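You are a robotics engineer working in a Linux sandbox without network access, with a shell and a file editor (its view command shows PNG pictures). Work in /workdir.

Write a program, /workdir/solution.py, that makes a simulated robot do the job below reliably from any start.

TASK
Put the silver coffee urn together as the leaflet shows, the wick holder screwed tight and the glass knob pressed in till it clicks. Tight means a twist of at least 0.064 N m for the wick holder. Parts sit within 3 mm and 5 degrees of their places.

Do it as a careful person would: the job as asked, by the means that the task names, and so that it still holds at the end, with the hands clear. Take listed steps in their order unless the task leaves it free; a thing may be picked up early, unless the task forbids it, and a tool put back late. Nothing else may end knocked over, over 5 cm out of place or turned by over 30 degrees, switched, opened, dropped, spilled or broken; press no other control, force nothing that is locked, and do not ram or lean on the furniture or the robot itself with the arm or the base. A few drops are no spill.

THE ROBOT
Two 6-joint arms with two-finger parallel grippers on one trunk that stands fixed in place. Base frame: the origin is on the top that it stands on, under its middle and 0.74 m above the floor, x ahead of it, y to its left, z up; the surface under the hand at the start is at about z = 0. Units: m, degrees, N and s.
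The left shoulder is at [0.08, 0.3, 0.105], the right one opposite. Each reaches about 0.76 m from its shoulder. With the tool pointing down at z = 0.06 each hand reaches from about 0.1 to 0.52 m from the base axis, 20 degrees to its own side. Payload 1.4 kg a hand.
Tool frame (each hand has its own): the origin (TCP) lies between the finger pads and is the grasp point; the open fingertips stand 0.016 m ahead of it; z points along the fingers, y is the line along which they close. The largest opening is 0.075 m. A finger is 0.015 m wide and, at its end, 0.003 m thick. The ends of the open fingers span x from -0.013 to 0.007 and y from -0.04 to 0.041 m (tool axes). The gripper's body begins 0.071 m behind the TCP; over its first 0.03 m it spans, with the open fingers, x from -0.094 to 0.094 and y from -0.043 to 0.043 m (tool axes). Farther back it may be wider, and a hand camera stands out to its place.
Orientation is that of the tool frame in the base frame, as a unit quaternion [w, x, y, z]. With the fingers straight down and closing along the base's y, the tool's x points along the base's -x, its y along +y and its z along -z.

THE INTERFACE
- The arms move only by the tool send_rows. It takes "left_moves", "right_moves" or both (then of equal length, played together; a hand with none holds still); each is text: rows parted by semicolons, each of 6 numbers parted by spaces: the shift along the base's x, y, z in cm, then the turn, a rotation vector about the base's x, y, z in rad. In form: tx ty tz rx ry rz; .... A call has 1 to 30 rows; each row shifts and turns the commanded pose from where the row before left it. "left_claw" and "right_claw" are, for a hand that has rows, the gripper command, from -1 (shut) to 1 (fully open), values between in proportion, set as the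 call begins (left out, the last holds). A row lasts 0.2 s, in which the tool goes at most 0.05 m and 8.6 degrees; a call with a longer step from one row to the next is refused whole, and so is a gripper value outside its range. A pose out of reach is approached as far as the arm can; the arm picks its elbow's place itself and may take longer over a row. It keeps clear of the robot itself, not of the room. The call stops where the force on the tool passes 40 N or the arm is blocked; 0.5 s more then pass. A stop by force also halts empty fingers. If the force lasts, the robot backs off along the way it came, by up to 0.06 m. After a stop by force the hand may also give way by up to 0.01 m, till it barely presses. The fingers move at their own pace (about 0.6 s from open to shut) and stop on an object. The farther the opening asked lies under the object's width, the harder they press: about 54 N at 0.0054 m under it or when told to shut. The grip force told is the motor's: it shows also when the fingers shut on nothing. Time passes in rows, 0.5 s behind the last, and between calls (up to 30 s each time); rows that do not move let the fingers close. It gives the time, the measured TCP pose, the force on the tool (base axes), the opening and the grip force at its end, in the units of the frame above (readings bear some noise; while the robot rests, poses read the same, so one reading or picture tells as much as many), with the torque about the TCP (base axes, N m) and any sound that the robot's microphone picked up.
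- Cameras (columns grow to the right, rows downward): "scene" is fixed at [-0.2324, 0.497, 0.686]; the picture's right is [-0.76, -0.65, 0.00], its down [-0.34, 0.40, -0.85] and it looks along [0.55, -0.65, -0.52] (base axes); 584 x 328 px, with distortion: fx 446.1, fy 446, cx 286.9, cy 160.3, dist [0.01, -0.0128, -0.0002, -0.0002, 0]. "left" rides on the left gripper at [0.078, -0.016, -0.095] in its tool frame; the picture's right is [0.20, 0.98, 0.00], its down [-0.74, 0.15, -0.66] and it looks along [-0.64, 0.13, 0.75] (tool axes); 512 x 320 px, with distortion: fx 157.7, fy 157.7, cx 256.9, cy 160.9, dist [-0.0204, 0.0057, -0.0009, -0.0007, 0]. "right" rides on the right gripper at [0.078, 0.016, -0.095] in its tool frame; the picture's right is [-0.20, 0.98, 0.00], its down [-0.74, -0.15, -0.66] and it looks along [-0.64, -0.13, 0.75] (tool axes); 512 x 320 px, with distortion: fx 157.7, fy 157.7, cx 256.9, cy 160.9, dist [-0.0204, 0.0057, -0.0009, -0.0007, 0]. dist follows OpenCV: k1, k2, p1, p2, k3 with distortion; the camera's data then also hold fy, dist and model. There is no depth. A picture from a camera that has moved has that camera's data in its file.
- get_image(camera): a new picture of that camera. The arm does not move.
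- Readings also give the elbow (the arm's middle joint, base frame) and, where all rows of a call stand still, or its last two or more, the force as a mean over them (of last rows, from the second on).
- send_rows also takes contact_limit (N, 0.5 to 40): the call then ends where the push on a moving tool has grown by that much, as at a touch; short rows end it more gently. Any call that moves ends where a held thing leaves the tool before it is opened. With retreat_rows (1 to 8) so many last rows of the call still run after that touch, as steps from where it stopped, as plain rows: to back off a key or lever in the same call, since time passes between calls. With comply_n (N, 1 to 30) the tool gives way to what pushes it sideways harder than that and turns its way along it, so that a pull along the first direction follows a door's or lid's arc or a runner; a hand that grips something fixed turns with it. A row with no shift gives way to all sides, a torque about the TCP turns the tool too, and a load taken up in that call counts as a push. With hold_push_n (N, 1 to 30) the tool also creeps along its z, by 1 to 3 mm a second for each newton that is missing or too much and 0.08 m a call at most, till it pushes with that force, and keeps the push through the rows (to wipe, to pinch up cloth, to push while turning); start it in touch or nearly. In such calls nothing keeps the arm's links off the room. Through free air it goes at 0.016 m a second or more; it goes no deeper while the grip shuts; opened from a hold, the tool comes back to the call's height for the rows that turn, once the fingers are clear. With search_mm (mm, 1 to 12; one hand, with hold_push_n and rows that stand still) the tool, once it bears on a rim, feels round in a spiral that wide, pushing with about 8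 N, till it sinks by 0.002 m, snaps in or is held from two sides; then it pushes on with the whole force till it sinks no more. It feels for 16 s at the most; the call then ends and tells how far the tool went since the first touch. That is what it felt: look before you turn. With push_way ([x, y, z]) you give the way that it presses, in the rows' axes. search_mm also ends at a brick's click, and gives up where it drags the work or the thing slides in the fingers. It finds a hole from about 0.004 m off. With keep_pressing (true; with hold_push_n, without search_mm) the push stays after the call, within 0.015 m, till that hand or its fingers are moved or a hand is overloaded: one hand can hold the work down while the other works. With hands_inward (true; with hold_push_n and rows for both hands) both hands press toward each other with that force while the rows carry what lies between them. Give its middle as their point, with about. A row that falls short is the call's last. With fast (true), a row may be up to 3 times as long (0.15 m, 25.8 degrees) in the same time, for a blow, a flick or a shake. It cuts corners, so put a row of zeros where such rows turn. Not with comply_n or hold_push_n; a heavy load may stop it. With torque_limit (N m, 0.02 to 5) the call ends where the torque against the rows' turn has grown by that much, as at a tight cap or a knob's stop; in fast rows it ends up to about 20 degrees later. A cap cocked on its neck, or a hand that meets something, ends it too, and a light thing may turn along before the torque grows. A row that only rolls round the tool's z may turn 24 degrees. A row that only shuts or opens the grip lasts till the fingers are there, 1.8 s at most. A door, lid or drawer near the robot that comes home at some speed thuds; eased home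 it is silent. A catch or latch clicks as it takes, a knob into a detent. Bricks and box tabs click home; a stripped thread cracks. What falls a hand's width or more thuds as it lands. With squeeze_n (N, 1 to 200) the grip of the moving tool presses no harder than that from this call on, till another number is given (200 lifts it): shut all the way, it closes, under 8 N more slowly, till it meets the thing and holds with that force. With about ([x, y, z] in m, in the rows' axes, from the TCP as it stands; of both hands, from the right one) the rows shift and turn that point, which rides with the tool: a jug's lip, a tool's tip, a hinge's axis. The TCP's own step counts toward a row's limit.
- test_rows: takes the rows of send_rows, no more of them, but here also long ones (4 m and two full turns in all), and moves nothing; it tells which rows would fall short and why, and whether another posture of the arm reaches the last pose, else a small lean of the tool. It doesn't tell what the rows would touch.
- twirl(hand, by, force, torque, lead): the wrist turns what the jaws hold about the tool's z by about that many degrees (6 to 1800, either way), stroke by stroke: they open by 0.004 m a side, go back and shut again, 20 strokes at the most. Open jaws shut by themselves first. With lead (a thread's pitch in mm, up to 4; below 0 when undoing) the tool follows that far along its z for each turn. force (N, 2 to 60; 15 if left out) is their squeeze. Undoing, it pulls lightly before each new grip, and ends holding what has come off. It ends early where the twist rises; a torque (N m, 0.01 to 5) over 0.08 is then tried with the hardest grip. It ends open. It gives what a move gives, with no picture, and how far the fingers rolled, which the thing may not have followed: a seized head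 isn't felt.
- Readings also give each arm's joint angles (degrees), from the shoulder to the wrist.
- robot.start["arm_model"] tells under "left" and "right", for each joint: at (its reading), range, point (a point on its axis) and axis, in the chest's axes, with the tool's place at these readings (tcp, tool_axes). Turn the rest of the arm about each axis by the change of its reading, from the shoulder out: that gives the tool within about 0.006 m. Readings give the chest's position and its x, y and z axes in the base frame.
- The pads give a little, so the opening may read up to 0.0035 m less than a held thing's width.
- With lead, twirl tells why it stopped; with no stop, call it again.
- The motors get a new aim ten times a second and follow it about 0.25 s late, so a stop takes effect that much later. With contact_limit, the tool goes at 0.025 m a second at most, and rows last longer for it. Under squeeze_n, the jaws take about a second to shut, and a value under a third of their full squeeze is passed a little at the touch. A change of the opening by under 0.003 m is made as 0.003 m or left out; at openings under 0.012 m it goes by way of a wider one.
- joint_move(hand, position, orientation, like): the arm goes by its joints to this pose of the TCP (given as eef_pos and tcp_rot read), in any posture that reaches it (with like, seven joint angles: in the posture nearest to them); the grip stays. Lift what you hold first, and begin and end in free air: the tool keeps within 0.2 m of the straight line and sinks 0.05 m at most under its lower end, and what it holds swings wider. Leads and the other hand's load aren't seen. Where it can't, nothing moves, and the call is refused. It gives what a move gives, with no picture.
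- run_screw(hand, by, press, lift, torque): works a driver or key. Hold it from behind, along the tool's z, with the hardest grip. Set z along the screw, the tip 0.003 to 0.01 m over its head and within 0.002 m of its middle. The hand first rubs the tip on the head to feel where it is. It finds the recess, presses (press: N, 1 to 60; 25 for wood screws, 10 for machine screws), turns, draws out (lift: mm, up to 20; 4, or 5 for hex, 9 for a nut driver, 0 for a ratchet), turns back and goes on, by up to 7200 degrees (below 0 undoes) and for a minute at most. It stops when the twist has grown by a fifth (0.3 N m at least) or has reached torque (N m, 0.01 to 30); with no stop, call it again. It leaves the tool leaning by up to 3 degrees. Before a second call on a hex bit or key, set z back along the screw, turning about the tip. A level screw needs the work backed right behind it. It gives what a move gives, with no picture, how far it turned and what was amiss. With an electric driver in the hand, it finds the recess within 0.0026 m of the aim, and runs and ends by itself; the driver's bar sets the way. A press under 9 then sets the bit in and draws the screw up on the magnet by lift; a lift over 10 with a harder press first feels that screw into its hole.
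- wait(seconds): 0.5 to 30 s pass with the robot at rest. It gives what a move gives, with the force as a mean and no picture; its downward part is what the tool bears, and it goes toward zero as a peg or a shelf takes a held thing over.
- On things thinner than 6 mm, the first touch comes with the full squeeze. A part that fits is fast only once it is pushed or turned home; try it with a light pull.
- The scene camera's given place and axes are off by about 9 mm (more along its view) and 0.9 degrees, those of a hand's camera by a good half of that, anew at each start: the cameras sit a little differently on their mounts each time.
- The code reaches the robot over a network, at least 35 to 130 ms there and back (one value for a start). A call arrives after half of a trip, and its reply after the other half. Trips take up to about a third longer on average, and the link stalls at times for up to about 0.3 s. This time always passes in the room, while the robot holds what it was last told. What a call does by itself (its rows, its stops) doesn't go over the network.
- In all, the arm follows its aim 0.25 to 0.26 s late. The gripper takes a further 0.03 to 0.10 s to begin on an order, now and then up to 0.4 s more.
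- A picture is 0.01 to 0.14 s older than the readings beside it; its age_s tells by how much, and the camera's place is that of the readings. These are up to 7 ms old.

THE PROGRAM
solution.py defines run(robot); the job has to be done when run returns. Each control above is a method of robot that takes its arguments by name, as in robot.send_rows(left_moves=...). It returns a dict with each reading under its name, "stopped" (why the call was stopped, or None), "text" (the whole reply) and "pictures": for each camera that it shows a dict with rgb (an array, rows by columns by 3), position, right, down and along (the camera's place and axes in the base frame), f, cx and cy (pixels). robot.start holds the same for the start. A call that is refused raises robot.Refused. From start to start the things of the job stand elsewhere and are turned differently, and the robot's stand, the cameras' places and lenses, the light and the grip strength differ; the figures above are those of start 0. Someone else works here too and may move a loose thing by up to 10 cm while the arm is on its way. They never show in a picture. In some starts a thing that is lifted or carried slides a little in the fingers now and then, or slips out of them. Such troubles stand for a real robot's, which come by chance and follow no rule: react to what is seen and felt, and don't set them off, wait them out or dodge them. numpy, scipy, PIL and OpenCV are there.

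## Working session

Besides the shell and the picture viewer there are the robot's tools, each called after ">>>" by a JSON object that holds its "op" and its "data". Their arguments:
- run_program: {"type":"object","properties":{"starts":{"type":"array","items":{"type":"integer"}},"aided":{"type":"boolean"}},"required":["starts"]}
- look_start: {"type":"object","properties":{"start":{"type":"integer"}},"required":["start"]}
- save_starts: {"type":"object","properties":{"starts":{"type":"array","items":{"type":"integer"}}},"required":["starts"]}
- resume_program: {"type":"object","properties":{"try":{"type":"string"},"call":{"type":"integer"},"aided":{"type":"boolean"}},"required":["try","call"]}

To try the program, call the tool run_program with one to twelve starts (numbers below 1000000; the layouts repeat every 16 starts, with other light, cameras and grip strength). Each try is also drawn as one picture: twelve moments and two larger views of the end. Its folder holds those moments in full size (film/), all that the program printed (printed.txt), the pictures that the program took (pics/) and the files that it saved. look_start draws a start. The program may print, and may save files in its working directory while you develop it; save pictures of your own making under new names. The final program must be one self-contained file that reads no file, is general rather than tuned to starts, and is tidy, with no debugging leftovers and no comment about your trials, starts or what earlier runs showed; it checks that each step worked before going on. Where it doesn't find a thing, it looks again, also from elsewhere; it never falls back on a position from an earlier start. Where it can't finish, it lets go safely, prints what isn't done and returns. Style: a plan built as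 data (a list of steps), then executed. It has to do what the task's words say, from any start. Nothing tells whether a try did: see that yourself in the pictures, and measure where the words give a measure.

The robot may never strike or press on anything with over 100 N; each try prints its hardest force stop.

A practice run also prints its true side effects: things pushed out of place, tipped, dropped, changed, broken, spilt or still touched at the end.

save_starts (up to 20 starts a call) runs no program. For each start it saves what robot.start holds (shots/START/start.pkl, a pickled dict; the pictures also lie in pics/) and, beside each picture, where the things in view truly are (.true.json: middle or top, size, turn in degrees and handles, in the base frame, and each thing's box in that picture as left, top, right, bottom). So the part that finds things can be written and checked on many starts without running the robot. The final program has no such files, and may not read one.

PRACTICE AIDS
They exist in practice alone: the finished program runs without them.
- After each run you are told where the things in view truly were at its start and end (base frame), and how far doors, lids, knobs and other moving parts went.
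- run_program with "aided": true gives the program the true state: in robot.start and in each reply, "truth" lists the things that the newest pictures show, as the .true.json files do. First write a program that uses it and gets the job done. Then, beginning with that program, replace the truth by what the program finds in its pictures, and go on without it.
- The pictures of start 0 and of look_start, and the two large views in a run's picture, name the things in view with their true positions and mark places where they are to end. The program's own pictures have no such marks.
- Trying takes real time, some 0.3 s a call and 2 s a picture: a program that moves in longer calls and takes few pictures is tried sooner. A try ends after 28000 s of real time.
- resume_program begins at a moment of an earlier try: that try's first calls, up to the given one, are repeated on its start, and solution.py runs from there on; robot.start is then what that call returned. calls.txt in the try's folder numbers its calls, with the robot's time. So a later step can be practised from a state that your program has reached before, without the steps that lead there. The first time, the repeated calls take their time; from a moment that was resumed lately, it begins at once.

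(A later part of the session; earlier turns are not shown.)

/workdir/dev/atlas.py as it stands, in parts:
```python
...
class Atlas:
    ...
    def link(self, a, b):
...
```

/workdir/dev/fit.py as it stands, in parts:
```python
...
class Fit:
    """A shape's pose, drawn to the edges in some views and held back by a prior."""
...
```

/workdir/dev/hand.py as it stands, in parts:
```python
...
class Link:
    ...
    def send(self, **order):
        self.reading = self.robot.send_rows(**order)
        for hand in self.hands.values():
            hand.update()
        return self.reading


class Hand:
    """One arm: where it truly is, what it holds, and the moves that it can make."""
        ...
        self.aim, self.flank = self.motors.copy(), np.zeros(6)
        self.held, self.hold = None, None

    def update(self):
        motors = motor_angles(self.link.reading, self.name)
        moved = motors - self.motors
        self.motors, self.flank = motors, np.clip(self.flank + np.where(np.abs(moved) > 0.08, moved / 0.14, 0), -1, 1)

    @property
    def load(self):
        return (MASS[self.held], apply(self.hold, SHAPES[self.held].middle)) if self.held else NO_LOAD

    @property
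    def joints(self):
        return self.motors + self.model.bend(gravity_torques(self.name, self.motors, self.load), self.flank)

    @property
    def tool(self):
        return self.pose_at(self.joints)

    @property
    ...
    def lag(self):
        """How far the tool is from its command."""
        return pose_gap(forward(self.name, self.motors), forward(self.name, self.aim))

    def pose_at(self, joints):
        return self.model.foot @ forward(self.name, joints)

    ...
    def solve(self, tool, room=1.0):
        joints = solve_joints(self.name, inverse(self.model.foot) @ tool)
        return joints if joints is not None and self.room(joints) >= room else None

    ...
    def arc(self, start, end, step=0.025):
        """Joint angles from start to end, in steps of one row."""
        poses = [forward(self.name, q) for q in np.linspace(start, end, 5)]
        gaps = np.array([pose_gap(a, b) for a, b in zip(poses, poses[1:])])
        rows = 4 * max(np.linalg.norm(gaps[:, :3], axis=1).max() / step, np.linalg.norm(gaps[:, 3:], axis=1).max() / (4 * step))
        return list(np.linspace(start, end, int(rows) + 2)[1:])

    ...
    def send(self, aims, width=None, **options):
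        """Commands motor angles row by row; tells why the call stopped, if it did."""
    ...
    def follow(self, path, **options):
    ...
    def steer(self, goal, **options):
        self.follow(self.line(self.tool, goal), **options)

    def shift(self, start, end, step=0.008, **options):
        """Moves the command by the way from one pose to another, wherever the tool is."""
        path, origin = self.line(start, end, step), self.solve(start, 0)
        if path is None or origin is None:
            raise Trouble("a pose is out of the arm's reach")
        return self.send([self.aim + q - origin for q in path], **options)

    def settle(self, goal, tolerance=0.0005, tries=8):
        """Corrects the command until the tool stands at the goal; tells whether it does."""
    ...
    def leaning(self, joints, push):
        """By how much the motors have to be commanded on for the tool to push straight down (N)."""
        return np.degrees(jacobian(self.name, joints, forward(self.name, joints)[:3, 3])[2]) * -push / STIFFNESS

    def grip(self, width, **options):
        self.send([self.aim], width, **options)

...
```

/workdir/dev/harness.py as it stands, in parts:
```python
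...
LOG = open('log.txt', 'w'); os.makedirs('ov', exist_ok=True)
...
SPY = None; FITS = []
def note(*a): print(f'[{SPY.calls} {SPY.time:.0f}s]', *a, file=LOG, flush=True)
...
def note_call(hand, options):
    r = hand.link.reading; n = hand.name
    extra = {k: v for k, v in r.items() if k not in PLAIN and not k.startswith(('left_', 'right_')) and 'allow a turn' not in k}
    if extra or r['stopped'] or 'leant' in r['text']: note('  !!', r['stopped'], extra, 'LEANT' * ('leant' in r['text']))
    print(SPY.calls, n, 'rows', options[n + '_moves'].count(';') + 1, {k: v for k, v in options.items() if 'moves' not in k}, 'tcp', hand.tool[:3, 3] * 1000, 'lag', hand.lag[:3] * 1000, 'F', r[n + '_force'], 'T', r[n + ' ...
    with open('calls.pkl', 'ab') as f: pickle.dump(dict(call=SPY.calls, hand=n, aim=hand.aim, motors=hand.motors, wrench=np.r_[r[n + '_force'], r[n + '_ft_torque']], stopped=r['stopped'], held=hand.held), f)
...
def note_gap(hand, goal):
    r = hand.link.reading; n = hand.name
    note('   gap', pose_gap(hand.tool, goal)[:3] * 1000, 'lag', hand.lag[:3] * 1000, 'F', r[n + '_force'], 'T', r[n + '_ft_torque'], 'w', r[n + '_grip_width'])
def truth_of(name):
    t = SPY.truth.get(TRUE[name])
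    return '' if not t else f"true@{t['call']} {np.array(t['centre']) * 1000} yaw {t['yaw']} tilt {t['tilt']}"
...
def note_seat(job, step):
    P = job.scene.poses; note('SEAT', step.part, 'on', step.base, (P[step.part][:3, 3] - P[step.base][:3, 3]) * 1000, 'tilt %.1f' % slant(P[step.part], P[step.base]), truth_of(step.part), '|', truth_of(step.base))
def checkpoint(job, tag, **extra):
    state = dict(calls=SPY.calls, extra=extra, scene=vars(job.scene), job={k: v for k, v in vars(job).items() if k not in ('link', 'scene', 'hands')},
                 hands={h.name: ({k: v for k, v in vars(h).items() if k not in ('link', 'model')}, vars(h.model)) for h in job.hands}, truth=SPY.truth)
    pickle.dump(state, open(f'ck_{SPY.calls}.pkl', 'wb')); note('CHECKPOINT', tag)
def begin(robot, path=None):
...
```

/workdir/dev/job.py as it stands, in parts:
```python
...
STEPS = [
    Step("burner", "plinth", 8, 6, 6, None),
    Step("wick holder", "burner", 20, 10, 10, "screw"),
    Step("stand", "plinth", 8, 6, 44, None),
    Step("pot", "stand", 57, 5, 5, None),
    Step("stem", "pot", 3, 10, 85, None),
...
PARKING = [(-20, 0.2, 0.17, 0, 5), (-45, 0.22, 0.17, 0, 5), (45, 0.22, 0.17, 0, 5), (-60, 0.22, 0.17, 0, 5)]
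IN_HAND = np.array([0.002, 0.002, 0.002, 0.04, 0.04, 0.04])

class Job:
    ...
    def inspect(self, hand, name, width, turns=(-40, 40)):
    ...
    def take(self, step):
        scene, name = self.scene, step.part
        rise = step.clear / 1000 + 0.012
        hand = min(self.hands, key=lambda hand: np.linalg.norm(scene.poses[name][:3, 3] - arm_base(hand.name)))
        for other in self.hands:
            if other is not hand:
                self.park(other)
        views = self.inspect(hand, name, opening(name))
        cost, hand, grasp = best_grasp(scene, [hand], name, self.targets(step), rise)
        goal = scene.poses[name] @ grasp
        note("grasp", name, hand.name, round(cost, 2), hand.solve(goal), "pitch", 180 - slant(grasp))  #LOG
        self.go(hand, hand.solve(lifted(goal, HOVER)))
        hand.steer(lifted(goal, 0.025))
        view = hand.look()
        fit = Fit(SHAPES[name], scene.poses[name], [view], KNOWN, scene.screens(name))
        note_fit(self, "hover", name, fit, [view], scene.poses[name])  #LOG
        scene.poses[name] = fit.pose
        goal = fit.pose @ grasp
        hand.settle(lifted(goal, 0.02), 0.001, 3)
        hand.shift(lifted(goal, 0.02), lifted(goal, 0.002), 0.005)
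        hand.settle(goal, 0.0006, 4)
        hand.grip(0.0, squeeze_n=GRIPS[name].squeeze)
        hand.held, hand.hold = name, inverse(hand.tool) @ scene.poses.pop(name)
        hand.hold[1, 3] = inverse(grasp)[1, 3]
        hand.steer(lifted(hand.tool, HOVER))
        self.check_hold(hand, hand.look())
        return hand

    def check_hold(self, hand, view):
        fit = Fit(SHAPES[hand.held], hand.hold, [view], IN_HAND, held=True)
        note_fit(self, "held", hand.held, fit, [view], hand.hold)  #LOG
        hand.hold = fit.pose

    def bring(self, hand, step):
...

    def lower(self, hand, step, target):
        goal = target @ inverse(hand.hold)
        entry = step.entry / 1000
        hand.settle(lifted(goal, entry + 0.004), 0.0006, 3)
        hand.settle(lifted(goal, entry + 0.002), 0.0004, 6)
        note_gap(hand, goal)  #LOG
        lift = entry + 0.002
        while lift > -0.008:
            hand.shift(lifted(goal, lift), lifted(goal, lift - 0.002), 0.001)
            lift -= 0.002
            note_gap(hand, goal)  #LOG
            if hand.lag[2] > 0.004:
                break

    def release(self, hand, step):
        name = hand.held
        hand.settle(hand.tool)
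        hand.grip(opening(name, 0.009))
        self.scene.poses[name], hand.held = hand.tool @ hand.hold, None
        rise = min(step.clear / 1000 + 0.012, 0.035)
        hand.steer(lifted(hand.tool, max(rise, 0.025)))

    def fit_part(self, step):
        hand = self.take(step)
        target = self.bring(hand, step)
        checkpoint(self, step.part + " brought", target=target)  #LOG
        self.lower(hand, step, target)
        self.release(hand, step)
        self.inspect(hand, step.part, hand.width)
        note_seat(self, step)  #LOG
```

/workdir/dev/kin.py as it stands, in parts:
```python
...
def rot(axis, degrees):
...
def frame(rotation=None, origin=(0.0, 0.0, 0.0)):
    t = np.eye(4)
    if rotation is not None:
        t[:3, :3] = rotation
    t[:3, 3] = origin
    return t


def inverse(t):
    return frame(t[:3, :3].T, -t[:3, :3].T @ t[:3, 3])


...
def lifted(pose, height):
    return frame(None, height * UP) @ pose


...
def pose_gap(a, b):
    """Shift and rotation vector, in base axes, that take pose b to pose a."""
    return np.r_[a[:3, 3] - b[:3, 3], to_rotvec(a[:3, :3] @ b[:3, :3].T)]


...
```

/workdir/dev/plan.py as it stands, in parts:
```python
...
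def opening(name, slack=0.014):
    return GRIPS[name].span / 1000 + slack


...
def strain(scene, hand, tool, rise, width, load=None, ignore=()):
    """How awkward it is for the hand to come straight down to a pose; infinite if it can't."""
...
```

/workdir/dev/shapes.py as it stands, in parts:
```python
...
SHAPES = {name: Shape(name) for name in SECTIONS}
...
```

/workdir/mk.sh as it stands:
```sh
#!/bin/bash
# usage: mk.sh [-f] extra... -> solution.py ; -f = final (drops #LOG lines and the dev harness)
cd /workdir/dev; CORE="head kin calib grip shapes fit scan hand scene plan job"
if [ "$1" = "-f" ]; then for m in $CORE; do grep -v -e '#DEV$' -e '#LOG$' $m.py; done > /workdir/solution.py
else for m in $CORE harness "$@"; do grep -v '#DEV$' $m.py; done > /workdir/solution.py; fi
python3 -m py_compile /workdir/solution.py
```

```bash
cd /workdir
python3 - <<'E'
s=open('dev/hand.py').read()
s=s.replace('''    def grip(self''','''    def ease(self):
        """Takes the command back to where the tool is."""
        self.send(self.arc(self.aim, self.motors, 0.01))

    def grip(self''')
s=s.replace('''    def pose_at(self''','''    @property
    def twist(self):
        return self.link.reading[self.name + "_ft_torque"][2]

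    def pose_at(self''')
open('dev/hand.py','w').write(s)
s=open('dev/job.py').read()
s=s.replace('"burner", 20, 10, 10','"burner", 21, 9, 9')
a=s.index('    def lower('); 
s=s[:a]+'''    def lower(self, hand, step, target):
        goal, lift = target @ inverse(hand.hold), step.entry / 1000 + 0.002
        hand.settle(lifted(goal, lift + 0.002), 0.0006, 3)
        hand.settle(lifted(goal, lift), 0.0004, 6)
        note_gap(hand, goal)  #LOG
        while lift > -0.012 and hand.lag[2] < 0.005:
            stride = np.clip(0.4 * (step.entry / 1000 - lift), 0.003, max(0.003, min(lift - 0.004, 0.012)))
            hand.shift(lifted(goal, lift), lifted(goal, lift - stride), stride / 3)
            lift -= stride
            note_gap(hand, goal)  #LOG

    def screw(self, hand, step):
        name, scene = hand.held, self.scene
        hand.ease()
        axis = frame(None, scene.poses[step.base][:3, 3])
        home = frame(None, (axis[:3, 3] - (hand.tool @ hand.hold)[:3, 3]) * (1, 1, 0)) @ hand.tool

        def turned(angle, sunk=0.0):
            return lifted(axis @ frame(rot("z", angle)) @ inverse(axis) @ home, -sunk)

        free = [strain(scene, hand, turned(angle), 0.002, opening(name)) < np.inf for angle in range(-70, 71, 10)] + [False]
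        first, last = 10 * (free.index(False, 7) - 8), -10 * ((free[7::-1] + [False]).index(False) - 1)
        angle, total = 0, 0
        for stroke in range(9):
            push = 5 if stroke == 0 else 18
            offset, twists = hand.motors - hand.solve(turned(angle, total / 180000), 0), []
            hand.send([hand.motors + hand.leaning(hand.motors, push * k / 4) for k in range(1, 5)])
            while angle > last:
                stop = max(angle - 20, last)
                path = [hand.solve(turned(a, min(total + angle - a, 720) / 180000), 0) + offset for a in np.linspace(angle, stop, 5)[1:]]
                hand.send([q + hand.leaning(q, push) for q in path])
                total, angle = total + angle - stop, stop
                twists.append(hand.twist)
            note("stroke", total, np.round(twists, 2).tolist(), round(np.mean(twists), 3), pose_gap(hand.tool, turned(angle))[:3] * 1000)  #LOG
            SPY.get_image(camera="scene"); note("    ", truth_of(name), truth_of(step.base))  #LOG
            hand.ease()
            if stroke == 8:
                break
            hand.grip(opening(name, 0.01))
            sunk = min(total, 720) / 180000
            hand.follow([hand.solve(turned(a, sunk), 0) for a in np.linspace(last, first, (first - last) // 7 + 2)[1:]])
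            hand.settle(turned(first, sunk), 0.0006, 5)
            hand.grip(0.0, squeeze_n=200)
            angle = first

    def release(self, hand, step):
        name = hand.held
        hand.ease()
        hand.grip(opening(name, 0.009))
        self.scene.poses[name], hand.held = hand.tool @ hand.hold, None
        rise = min(step.clear / 1000 + 0.012, 0.035)
        hand.steer(lifted(hand.tool, max(rise, 0.025)))

    def fit_part(self, step):
        hand = self.take(step)
        target = self.bring(hand, step)
        checkpoint(self, step.part + " brought", target=target)  #LOG
        self.lower(hand, step, target)
        if step.finish == "screw":
            self.screw(hand, step)
        self.release(hand, step)
        self.inspect(hand, step.part, hand.width)
        note_seat(self, step)  #LOG
'''
s=s.replace('''        fit = Fit(SHAPES[hand.held], hand.hold, [view], IN_HAND, held=True)''','''        fit = Fit(SHAPES[hand.held], hand.gripped, [view], IN_HAND, held=True)''')
s=s.replace('''        hand.hold[1, 3] = inverse(grasp)[1, 3]
''','''        hand.hold[1, 3] = inverse(grasp)[1, 3]
        hand.gripped = hand.hold
''').replace("IN_HAND = np.array([0.002, 0.002, 0.002, 0.04, 0.04, 0.04])","IN_HAND = np.array([0.001, 0.0015, 0.001, 0.03, 0.04, 0.03])")
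open('dev/job.py','w').write(s)
s=open('dev/harness.py').read()
s=s.replace("if extra or r['stopped'] or 'leant' in r['text']: note('  !!', r['stopped'], extra,","extra = {k: v for k, v in extra.items() if not k.startswith('stopped in')}\n    if extra or r['stopped'] or 'leant' in r['text']: note('  !!', r['stopped'], extra,")
open('dev/harness.py','w').write(s)
E
cat > dev/x1.py <<'E'
def run(robot):
    job, _ = begin(robot, '/workdir/runs/009_start3/ck_114.pkl')
    try:
        for step in STEPS[1:]:
            job.fit_part(step); checkpoint(job, step.part)
    except Exception: note(traceback.format_exc())
E
./mk.sh x1
```

```text
(no output)
```

>>> {"op": "resume_program", "data": {"try": "runs/009_start3", "call": 114, "aided": true}}

```text
start 3: the program ran to its end; ended at 537 s after 316 calls; force stops 0; side effects: urn basket is still touched; picture: runs/015_start3/film.png
truly, at the start (base frame, m): urn plinth middle [0.262, 0.094, 0.007], turned -22.0 degrees; spirit burner middle [0.229, 0.235, 0.023], turned -18.0 degrees; urn stand middle [0.208, 0.345, 0.039], turned 100.0 degrees; urn pot middle [0.36, 0.336, 0.052], turned -180.0 degrees; pump stem middle [0.37, -0.23, 0.053], turned -90.0 degrees; coffee basket middle [0.249, -0.1, 0.024], turned -81.0 degrees; spreader plate middle [0.253, -0.199, 0.015], turned 14.0 degrees; urn lid middle [0.355, -0.085, 0.025], turned -90.0 degrees; wick holder middle [0.321, 0.216, 0.019], turned -166.0 degrees; glass knob middle [0.328, -0.161, 0.022], turned 34.0 degrees; pot board middle [0.305, 0.315, 0.004], turned -90.0 degrees; folded t-shirt middle [0.565, -0.36, 0.031], turned 91.0 degrees; folded t-shirt middle [0.555, -0.364, 0.01], turned 89.0 degrees; basket board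 middle [0.305, -0.145, 0.004], turned -90.0 degrees; sailboat t-shirt middle [0.296, -0.497, 0.032], its own corners (two of the hem, then the upper outer ends) [[0.3, -0.576, 0.001], [0.292, -0.504, 0.001], [0.394, -0.448, 0.001], [0.219, -0.552, 0.001]], the middle of its top edge [0.318, -0.413, 0.005], 21% lying open; napkin holder middle [0.558, 0.47, 0.011], turned -90.0 degrees
truly, at the end (base frame, m): urn plinth middle [0.262, 0.094, 0.007], turned -22.0 degrees; spirit burner middle [0.261, 0.093, 0.023], turned 133.0 degrees; urn stand middle [0.252, 0.068, 0.041], turned 4.0 degrees; urn pot middle [0.127, 0.093, 0.056], turned 57.0 degrees; pump stem middle [0.254, 0.209, 0.017], turned -4.0 degrees; coffee basket middle [0.247, -0.103, 0.066], turned -81.0 degrees; spreader plate middle [0.253, -0.199, 0.015], turned 14.0 degrees; urn lid middle [0.355, -0.085, 0.025], turned -90.0 degrees; wick holder middle [0.261, 0.093, 0.04], turned 134.0 degrees; glass knob middle [0.328, -0.161, 0.022], turned 34.0 degrees; basket board middle [0.305, -0.145, 0.004], turned -90.0 degrees; pot board middle [0.305, 0.315, 0.004], turned -90.0 degrees; red napkin middle [0.315, 0.664, 0.022], its own corners [[0.302, 0.645, 0.001], [0.382, 0.598, 0.009], [0.361, 0.674, 0.041], [0.213, 0.762, 0.001]], 22% lying open; urn leaflet middle [0.561, 0.082, 0.133], turned -83.0 degrees; napkin holder middle [0.558, 0.47, 0.011], turned -90.0 degrees; sailboat t-shirt middle [0.296, -0.497, 0.032], its own corners (two of the hem, then the upper outer ends) [[0.3, -0.576, 0.001], [0.292, -0.504, 0.001], [0.394, -0.448, 0.001], [0.219, -0.552, 0.001]], the middle of its top edge [0.318, -0.413, 0.005], 21% lying open
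```

```bash
cd /workdir && sed 's/true@[0-9]*//g; s/ T \[.*//; s/  */ /g' runs/015_start3/log.txt | cut -c1-190 | grep -v CHECK
```

```text
[118 133s] inspect wick holder score 0.69 [63. 66.] at [309.5 215.8 8.5] tilt 0.2 moved [-0.2 -0.3 1.1] [ 0. -1.9 0. ] [321. 216. 19.] yaw -166.0 tilt 0
[118 133s] grasp wick holder left 3.98 [-18.3 11.5 114.4 54.2 -0.2 -1.9] pitch 0.0
[121 138s] hover wick holder score 0.62 [62.] at [310.1 216.5 8.5] tilt 0.3 moved [ 0.7 0.7 -0. ] [ 0.1 0.1 -0. ] [321. 216. 19.] yaw -166.0 tilt 0
[129 146s] held wick holder score 0.48 [48.] at [-1.6 -0.3 18. ] tilt 179.8 moved [-0.1 -0.3 0.2] [0.4 0.2 0. ] 
[129 146s] placing wick holder 1.67 [-47.4 13.2 107.6 59. 0.2 -3.4]
[132 148s] held wick holder score 0.35 [35.] at [-1.4 -0.1 18.2] tilt 179.3 moved [0.2 0.2 0.2] [-0.3 0.6 0. ] 
[132 148s] base burner score 0.60 [60.] at [252.1 93. 7.4] tilt 0.9 moved [ 0.7 -1.1 0.2] [ 0. -0.1 -0. ] [261. 94. 23.] yaw -9.0 tilt 0
[134 150s] held wick holder score 0.39 [39.] at [-1.3 0. 18.1] tilt 178.5 moved [ 0.1 0.1 -0.1] [-0.1 0.8 -0. ] 
[134 150s] base burner score 0.58 [58.] at [252. 92.7 7.4] tilt 0.9 moved [-0.1 -0.3 0. ] [-0. -0.1 -0. ] [261. 94. 23.] yaw -9.0 tilt 0
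[143 157s] gap [ 1.3 -0.1 11.5] lag [-0.1 -1.2 -1.4] F [-2.3, 2.3, -0.8]
[144 158s] gap [ 1.4 0.2 10.6] lag [-0. -0.9 0.8] F [0.8, -0.8, 1.8]
[145 160s] gap [ 1.6 0.1 10.3] lag [ 0.1 -0.9 3.5] F [0.5, -1.0, 3.6]
[146 161s] gap [ 1.5 0.2 10.1] lag [ 0. -0.9 6.4] F [1.8, -2.4, 6.3]
[152 169s] stroke 70 [0.1, 0.08, 0.07, 0.05] 0.075 [-1.6 2. -0.5]
[153 169s] [260. 94. 49.] yaw 94.0 tilt 0 [261. 94. 23.] yaw -9.0 tilt 0
[168 190s] stroke 210 [0.06, 0.05, 0.04, 0.06, 0.03, 0.04, 0.05] 0.047 [-2.9 1.9 -2.1]
[169 190s] [261. 99. 45.] yaw -15.0 tilt 25 [261. 94. 23.] yaw -9.0 tilt 0
[186 214s] stroke 350 [-0.09, 0.04, 0.08, 0.06, 0.06, 0.09, 0.1] 0.049 [-2.1 0.5 -4.3]
[187 214s] [261. 94. 43.] yaw -147.0 tilt 0 [261. 94. 23.] yaw -9.0 tilt 0
[203 238s] stroke 490 [0.06, 0.06, 0.05, 0.04, 0.08, 0.09, 0.11] 0.07 [-2. 0.9 -5.5]
[204 238s] [261. 94. 42.] yaw 76.0 tilt 0 [261. 94. 23.] yaw -9.0 tilt 0
[219 260s] stroke 630 [0.08, 0.02, 0.05, 0.02, 0.11, 0.02, 0.09] 0.056 [-1.5 1.2 -7. ]
[220 260s] [262. 94. 42.] yaw -63.0 tilt 0 [262. 94. 23.] yaw -10.0 tilt 0
[237 284s] stroke 770 [0.06, 0.07, 0.11, 0.04, 0.03, 0.07, 0.09] 0.067 [-2.1 1. -7.6]
[238 284s] [261. 94. 41.] yaw 160.0 tilt 0 [261. 94. 23.] yaw -11.0 tilt 0
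[254 307s] stroke 910 [0.04, 0.06, 0.06, 0.07, 0.04, 0.08, 0.1] 0.064 [-2.2 0.6 -7.8]
[255 307s] [261. 94. 40.] yaw 22.0 tilt 0 [261. 94. 23.] yaw -10.0 tilt 0
[272 331s] stroke 1050 [0.09, 0.25, 0.31, 0.22, 0.31, 0.26, 0.31] 0.25 [-2.7 1.2 -8.7]
[273 331s] [261. 94. 40.] yaw -98.0 tilt 0 [261. 94. 23.] yaw -99.0 tilt 0
[286 352s] stroke 1190 [0.26, 0.3, 0.27, 0.33, 0.34, 0.4, 0.3] 0.314 [ -2.1 1.8 -10.4]
[287 352s] [261. 93. 40.] yaw 133.0 tilt 0 [261. 93. 23.] yaw 132.0 tilt 0
[295 362s] inspect wick holder score 0.46 [48. 38.] at [250.5 93.6 30.6] tilt 3.4 moved [ 0.9 -2.2 3.4] [-1.5 4.1 0.7] [261. 94. 40.] yaw 133.0 tilt 0
[295 362s] SEAT wick holder on burner [-1.5 0.9 23.1] tilt 4.2 [261. 94. 40.] yaw 133.0 tilt 0 | [261. 94. 23.] yaw 132.0 tilt 0
[300 370s] inspect stand score 0.56 [57. 55.] at [196.5 345.3 8.7] tilt 0.7 moved [-0.6 -0.3 0.9] [ 0.5 -0.1 91.8] [208. 345. 39.] yaw 100.0 tilt 0
[300 370s] grasp stand left 1.65 [ 8.6 -25.2 135.6 61. 3.9 21.6] pitch 10.000000000000028
[303 376s] hover stand score 0.59 [59.] at [197.5 346.7 7.6] tilt 0.6 moved [ 1. 1.4 -1.1] [ 0.4 -0.2 -0. ] [208. 345. 39.] yaw 100.0 tilt 0
[311 383s] held stand score 0.39 [39.] at [ 7.2 32.2 58.6] tilt 171.7 moved [-2.3 -1. -0.8] [ 0.4 -1.8 -0. ] 
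[311 383s] placing stand 0.08 [-54. 3.7 113.2 54.8 0.2 -3.3]
[315 389s] held stand score 0.33 [33.] at [ 9.4 31.2 57.5] tilt 170.3 moved [ 2.3 -0.9 -1.1] [ 0.3 1.3 -0. ] 
[315 389s] base plinth score 0.63 [63.] at [251.6 93.8 -1.5] tilt 0.5 moved [-0.1 -0.6 -0.8] [-0.1 -0.3 0. ] [262. 94. 7.] yaw -22.0 tilt 0
[317 391s] held stand score 0.38 [38.] at [ 9.4 32. 57.2] tilt 170.5 moved [ 0. 0.7 -0.2] [-1.3 -0.1 0.1] 
[317 391s] base plinth score 0.60 [60.] at [251.5 93.7 -1. ] tilt 0.6 moved [-0.2 -0.1 0.5] [-0. 0.1 0. ] [262. 94. 7.] yaw -22.0 tilt 0
[318 392s] gap [-4. 0.2 7.2] lag [-6.5 0.6 -6.8] F [-2.0, 2.3, -3.6]
[319 393s] gap [-2.8 0.3 6.7] lag [-5.2 1. -4.2] F [-2.6, 1.4, -1.3]
[320 395s] gap [-3.3 0.8 4.1] lag [-5.5 1.5 -3.7] F [1.0, -1.4, 0.2]
[321 396s] gap [-2.7 1.9 2.4] lag [-4.9 2.6 -2.4] F [-0.5, -0.4, 1.9]
[322 398s] gap [-2.9 1.7 2.2] lag [-5.2 2.5 0.4] F [0.0, -0.7, 4.4]
[323 399s] gap [-2.6 2. 1.9] lag [-5. 3. 3.2] F [0.6, -1.7, 5.8]
[324 400s] gap [-2.8 2. 1.6] lag [-5.5 2.8 6. ] F [-0.6, 0.0, 7.8]
[331 410s] inspect stand score 0.49 [51. 46.] at [250.2 94.2 8.7] tilt 0.8 moved [ 1.7 -1.5 -0.5] [-0.9 2. 84.1] [261. 94. 39.] yaw 7.0 tilt 0
[331 410s] SEAT stand on plinth [-1.2 0.5 9.6] tilt 0.4 [261. 94. 39.] yaw 7.0 tilt 0 | [262. 94. 7.] yaw -22.0 tilt 0
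[335 417s] inspect pot score 0.64 [65. 61.] at [348.4 320.2 7.4] tilt 1.1 moved [-0.4 -0.7 0.7] [-0.4 0.3 -1.2] [360. 336. 52.] yaw -180.0 tilt 0
[335 417s] grasp pot left 1.54 [ -4.1 -2.1 113.8 49.9 4.2 12.3] pitch 19.99999999999997
[338 422s] hover pot score 0.60 [60.] at [349. 320.7 6.8] tilt 1.0 moved [ 0.5 0.5 -0.5] [ 0.1 -0.2 -0. ] [360. 336. 52.] yaw -180.0 tilt 0
[345 429s] held pot score 0.53 [53.] at [25.1 40.1 79.6] tilt 159.6 moved [-1.6 -1.2 0.2] [-0.5 0.3 0.2] 
[345 429s] placing pot 0.06 [-52.6 -11.1 108.6 63.4 -7.4 -19.2]
[349 435s] held pot score 0.35 [35.] at [25.4 42.9 78.7] tilt 160.0 moved [ 0.3 2.8 -1. ] [-0.3 -0.5 0.1] 
[349 435s] base stand score 0.17 [17.] at [249.9 94.8 8.8] tilt 1.2 moved [-0.4 0.6 0.1] [-0. 0.4 -0. ] [249. 67. 42.] yaw 2.0 tilt 13
[351 436s] held pot score 0.36 [36.] at [25.4 43. 78.6] tilt 159.9 moved [ 0.1 0.2 -0. ] [-0.2 0.2 0.1] 
[351 436s] base stand score 0.20 [20.] at [251. 96.1 8.8] tilt 0.9 moved [1.1 1.4 0. ] [ 0.5 -0.2 -0. ] [250. 69. 41.] yaw 2.0 tilt 11
[351 436s] gap [ 2.5 17.7 5. ] lag [ 3.4 18.4 -5.6] F [0.5, 5.5, 0.5]
[352 438s] gap [ 2.4 17.7 5. ] lag [ 3.2 18.3 -2.6] F [2.2, 3.6, 3.5]
[353 439s] gap [ 2.1 18. 4.6] lag [ 2.9 18.7 0.1] F [2.1, 1.7, 9.0]
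[354 440s] gap [ 2.1 18.1 4.4] lag [ 2.9 18.9 3. ] F [1.4, 2.6, 7.6]
[355 442s] gap [ 1.7 18.5 4.1] lag [ 2.4 19.3 5.7] F [0.4, 3.8, 9.4]
[362 451s] inspect pot score 0.17 [22. 11.] at [253.9 132.8 72. ] tilt 16.6 moved [-3.2 9. -0.3] [ 12.1 17.7 -68.6] [127. 93. 56.] yaw 57.0 tilt 81
[362 451s] SEAT pot on stand [ 2.9 36.7 63.1] tilt 16.5 [127. 93. 56.] yaw 57.0 tilt 81 | [252. 68. 41.] yaw 4.0 tilt 11
[368 462s] inspect stem score 0.67 [59. 69.] at [ 360.1 -229.1 11.3] tilt 0.8 moved [-0.7 0. 2.9] [-0.2 -0.1 0.4] [ 370. -230. 53.] yaw -90.0 tilt 0
[368 462s] grasp stem right 2.9 [ 13.5 -18.3 132.4 26.8 -1.7 -2.4] pitch 40.0
[371 466s] hover stem score 0.52 [52.] at [ 358.8 -229.2 10.2] tilt 1.6 moved [-1.3 -0.1 -1.1] [ 0.4 0.7 -0. ] [ 370. -230. 53.] yaw -90.0 tilt 0
[381 476s] held stem score 0.51 [51.] at [50.3 -0.2 71.6] tilt 141.3 moved [-0.6 -0.2 1.9] [ 0. -1.3 -0. ] 
[381 476s] placing stem 2.21 [61.6 19.8 78.3 46.5 16.6 22. ]
[384 481s] held stem score 0.58 [58.] at [50.8 -0.2 71. ] tilt 140.4 moved [ 0.5 -0. -0.6] [ 0.1 1. -0.1] 
[384 481s] base pot score 0.06 [6.] at [253.5 132.8 72.1] tilt 16.7 moved [-0.4 0. 0.1] [ 0.2 -0.4 -0.1] [127. 93. 56.] yaw 57.0 tilt 81
[386 484s] held stem score 0.62 [62.] at [50.7 -0.1 71. ] tilt 140.6 moved [-0.1 0.1 0. ] [-0.2 -0.2 0.2] 
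[386 484s] base pot score 0.14 [14.] at [253.5 133.5 72.4] tilt 17.7 moved [0. 0.7 0.3] [0.9 0.1 0. ] [127. 93. 56.] yaw 57.0 tilt 81
[395 492s] gap [-0.4 -0.2 12.6] lag [-2.3 0.1 -4.5] F [-1.4, -1.2, -1.2]
[396 493s] gap [ 0.2 -0.2 12.4] lag [-1.7 0. -1.6] F [1.5, 2.6, 1.1]
[397 494s] gap [-0.1 -0.4 8. ] lag [-2.1 -0.1 -3. ] F [1.6, 1.6, 0.6]
[398 496s] gap [ 0.4 -0.3 6.9] lag [-1.6 -0.2 -1.2] F [0.9, 1.5, 0.8]
[399 497s] gap [-0.1 -1.1 2.5] lag [-2.1 -1. -2.6] F [1.4, 2.1, 1.5]
[400 499s] gap [ 0.1 -0.6 -0.3] lag [-1.9 -0.5 -2.3] F [0.8, 2.5, 1.1]
[401 500s] gap [-0.4 -0.5 -3.5] lag [-2.5 -0.4 -2.6] F [1.4, 2.6, 0.9]
[402 502s] gap [ 0. -0.3 -6.2] lag [-2. -0.3 -2.2] F [1.5, 2.9, 0.2]
[403 503s] gap [-0.5 -0.7 -9.4] lag [-2.6 -0.7 -2.4] F [2.8, 3.9, 1.5]
[411 514s] inspect stem score 0.17 [18. 6.] at [254.8 138.3 64.4] tilt 7.8 moved [ 2.4 7.7 -0.7] [ 8.1 -1.3 0. ] [254. 209. 17.] yaw -4.0 tilt 92
[411 514s] SEAT stem on pot [ 1.3 4.8 -8. ] tilt 10.3 [254. 209. 17.] yaw -4.0 tilt 92 | [127. 93. 56.] yaw 57.0 tilt 81
[416 522s] inspect basket score 0.65 [65. 62.] at [240.1 -99.3 8.1] tilt 0.8 moved [ 0.6 0.3 -0.3] [0. 0. 1.] [ 249. -100. 24.] yaw -81.0 tilt 0
[416 522s] grasp basket right 5.82 [ 46.7 -25.7 151.3 14.1 1.9 1.1] pitch 40.0
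[419 526s] hover basket score 0.56 [56.] at [241.5 -97.9 6.9] tilt 1.4 moved [ 1.3 1.4 -1.2] [-0.5 1.1 0. ] [ 249. -100. 24.] yaw -81.0 tilt 0
[430 536s] held basket score 0.61 [61.] at [15.1 -0.5 24.9] tilt 139.6 moved [-0. -0.5 -1.7] [-0.1 0.5 0.1] 
[430 536s] placing basket inf [56.6 35.6 59.4 70.4 38.2 67.2]
[430 536s] Traceback (most recent call last):
 File "solution.py", line 1340, in run
 job.fit_part(step); checkpoint(job, step.part)
 ~~~~~~~~~~~~^^^^^^
 File "solution.py", line 1256, in fit_part
 target = self.bring(hand, step)
 File "solution.py", line 1189, in bring
 self.go(hand, hand.solve(lifted(target, rise) @ inverse(hand.hold)))
 ~~~~~~~^^^^^^^^^^^^^^^^^^^^^^^^^^^^^^^^^^^^^^^^^^^^^^^^^^^^^^^^^^^^^
 File "solution.py", line 1098, in go
 for stop in route(self.scene, hand, joints, max(width or 0, hand.width)):
 ~~~~~^^^^^^^^^^^^^^^^^^^^^^^^^^^^^^^^^^^^^^^^^^^^^^^^^^^^^^^
 File "solution.py", line 973, in route
 needed = np.minimum(np.minimum(scene.gaps(hand, [start], width, load), scene.gaps(hand, [goal], width, load)) - 0.002, LEEWAY)
 ~~~~~~~~~~^^^^^^^^^^^^^^^^^^^^^^^^^^^
 File "solution.py", line 927, in gaps
 clouds = [apply(hand.pose_at(joints), body) for joints in path]
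 ~~~~~~~~~~~~^^^^^^^^
 File "solution.py", line 739, in pose_at
 return self.model.foot @ forward(self.name, joints)
 ~~~~~~~^^^^^^^^^^^^^^^^^^^
 File "solution.py", line 105, in forward
 return links(hand, q)[-1]
 ~~~~~^^^^^^^^^
 File "solution.py", line 96, in links
 shoulder = frame(rot("z", q[0]), arm_base(hand)) @ frame(rot("y", q[1]), (0.02, 0, 0))
 ~^^^
TypeError: 'NoneType' object is not subscriptable
```

```bash
cd /workdir && wc -l dev/*.py && cat mk.sh
```

```text
   232 dev/atlas.py
   166 dev/calib.py
    24 dev/e1.py
    30 dev/e2.py
    28 dev/e3.py
    21 dev/e4.py
    18 dev/e5.py
    45 dev/explore_base.py
   104 dev/fit.py
    21 dev/grip.py
   157 dev/hand.py
    89 dev/hand0.py
    73 dev/harness.py
     8 dev/head.py
   201 dev/job.py
   157 dev/kin.py
   122 dev/plan.py
    86 dev/scan.py
   113 dev/scene.py
   141 dev/shapes.py
     6 dev/x1.py
    16 dev/x2.py
    17 dev/x3.py
  1875 total
#!/bin/bash
# usage: mk.sh [-f] extra... -> solution.py ; -f = final (drops #LOG lines and the dev harness)
cd /workdir/dev; CORE="head kin calib grip shapes fit scan hand scene plan job"
if [ "$1" = "-f" ]; then for m in $CORE; do grep -v -e '#DEV$' -e '#LOG$' $m.py; done > /workdir/solution.py
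else for m in $CORE harness "$@"; do grep -v '#DEV$' $m.py; done > /workdir/solution.py; fi
python3 -m py_compile /workdir/solution.py
```

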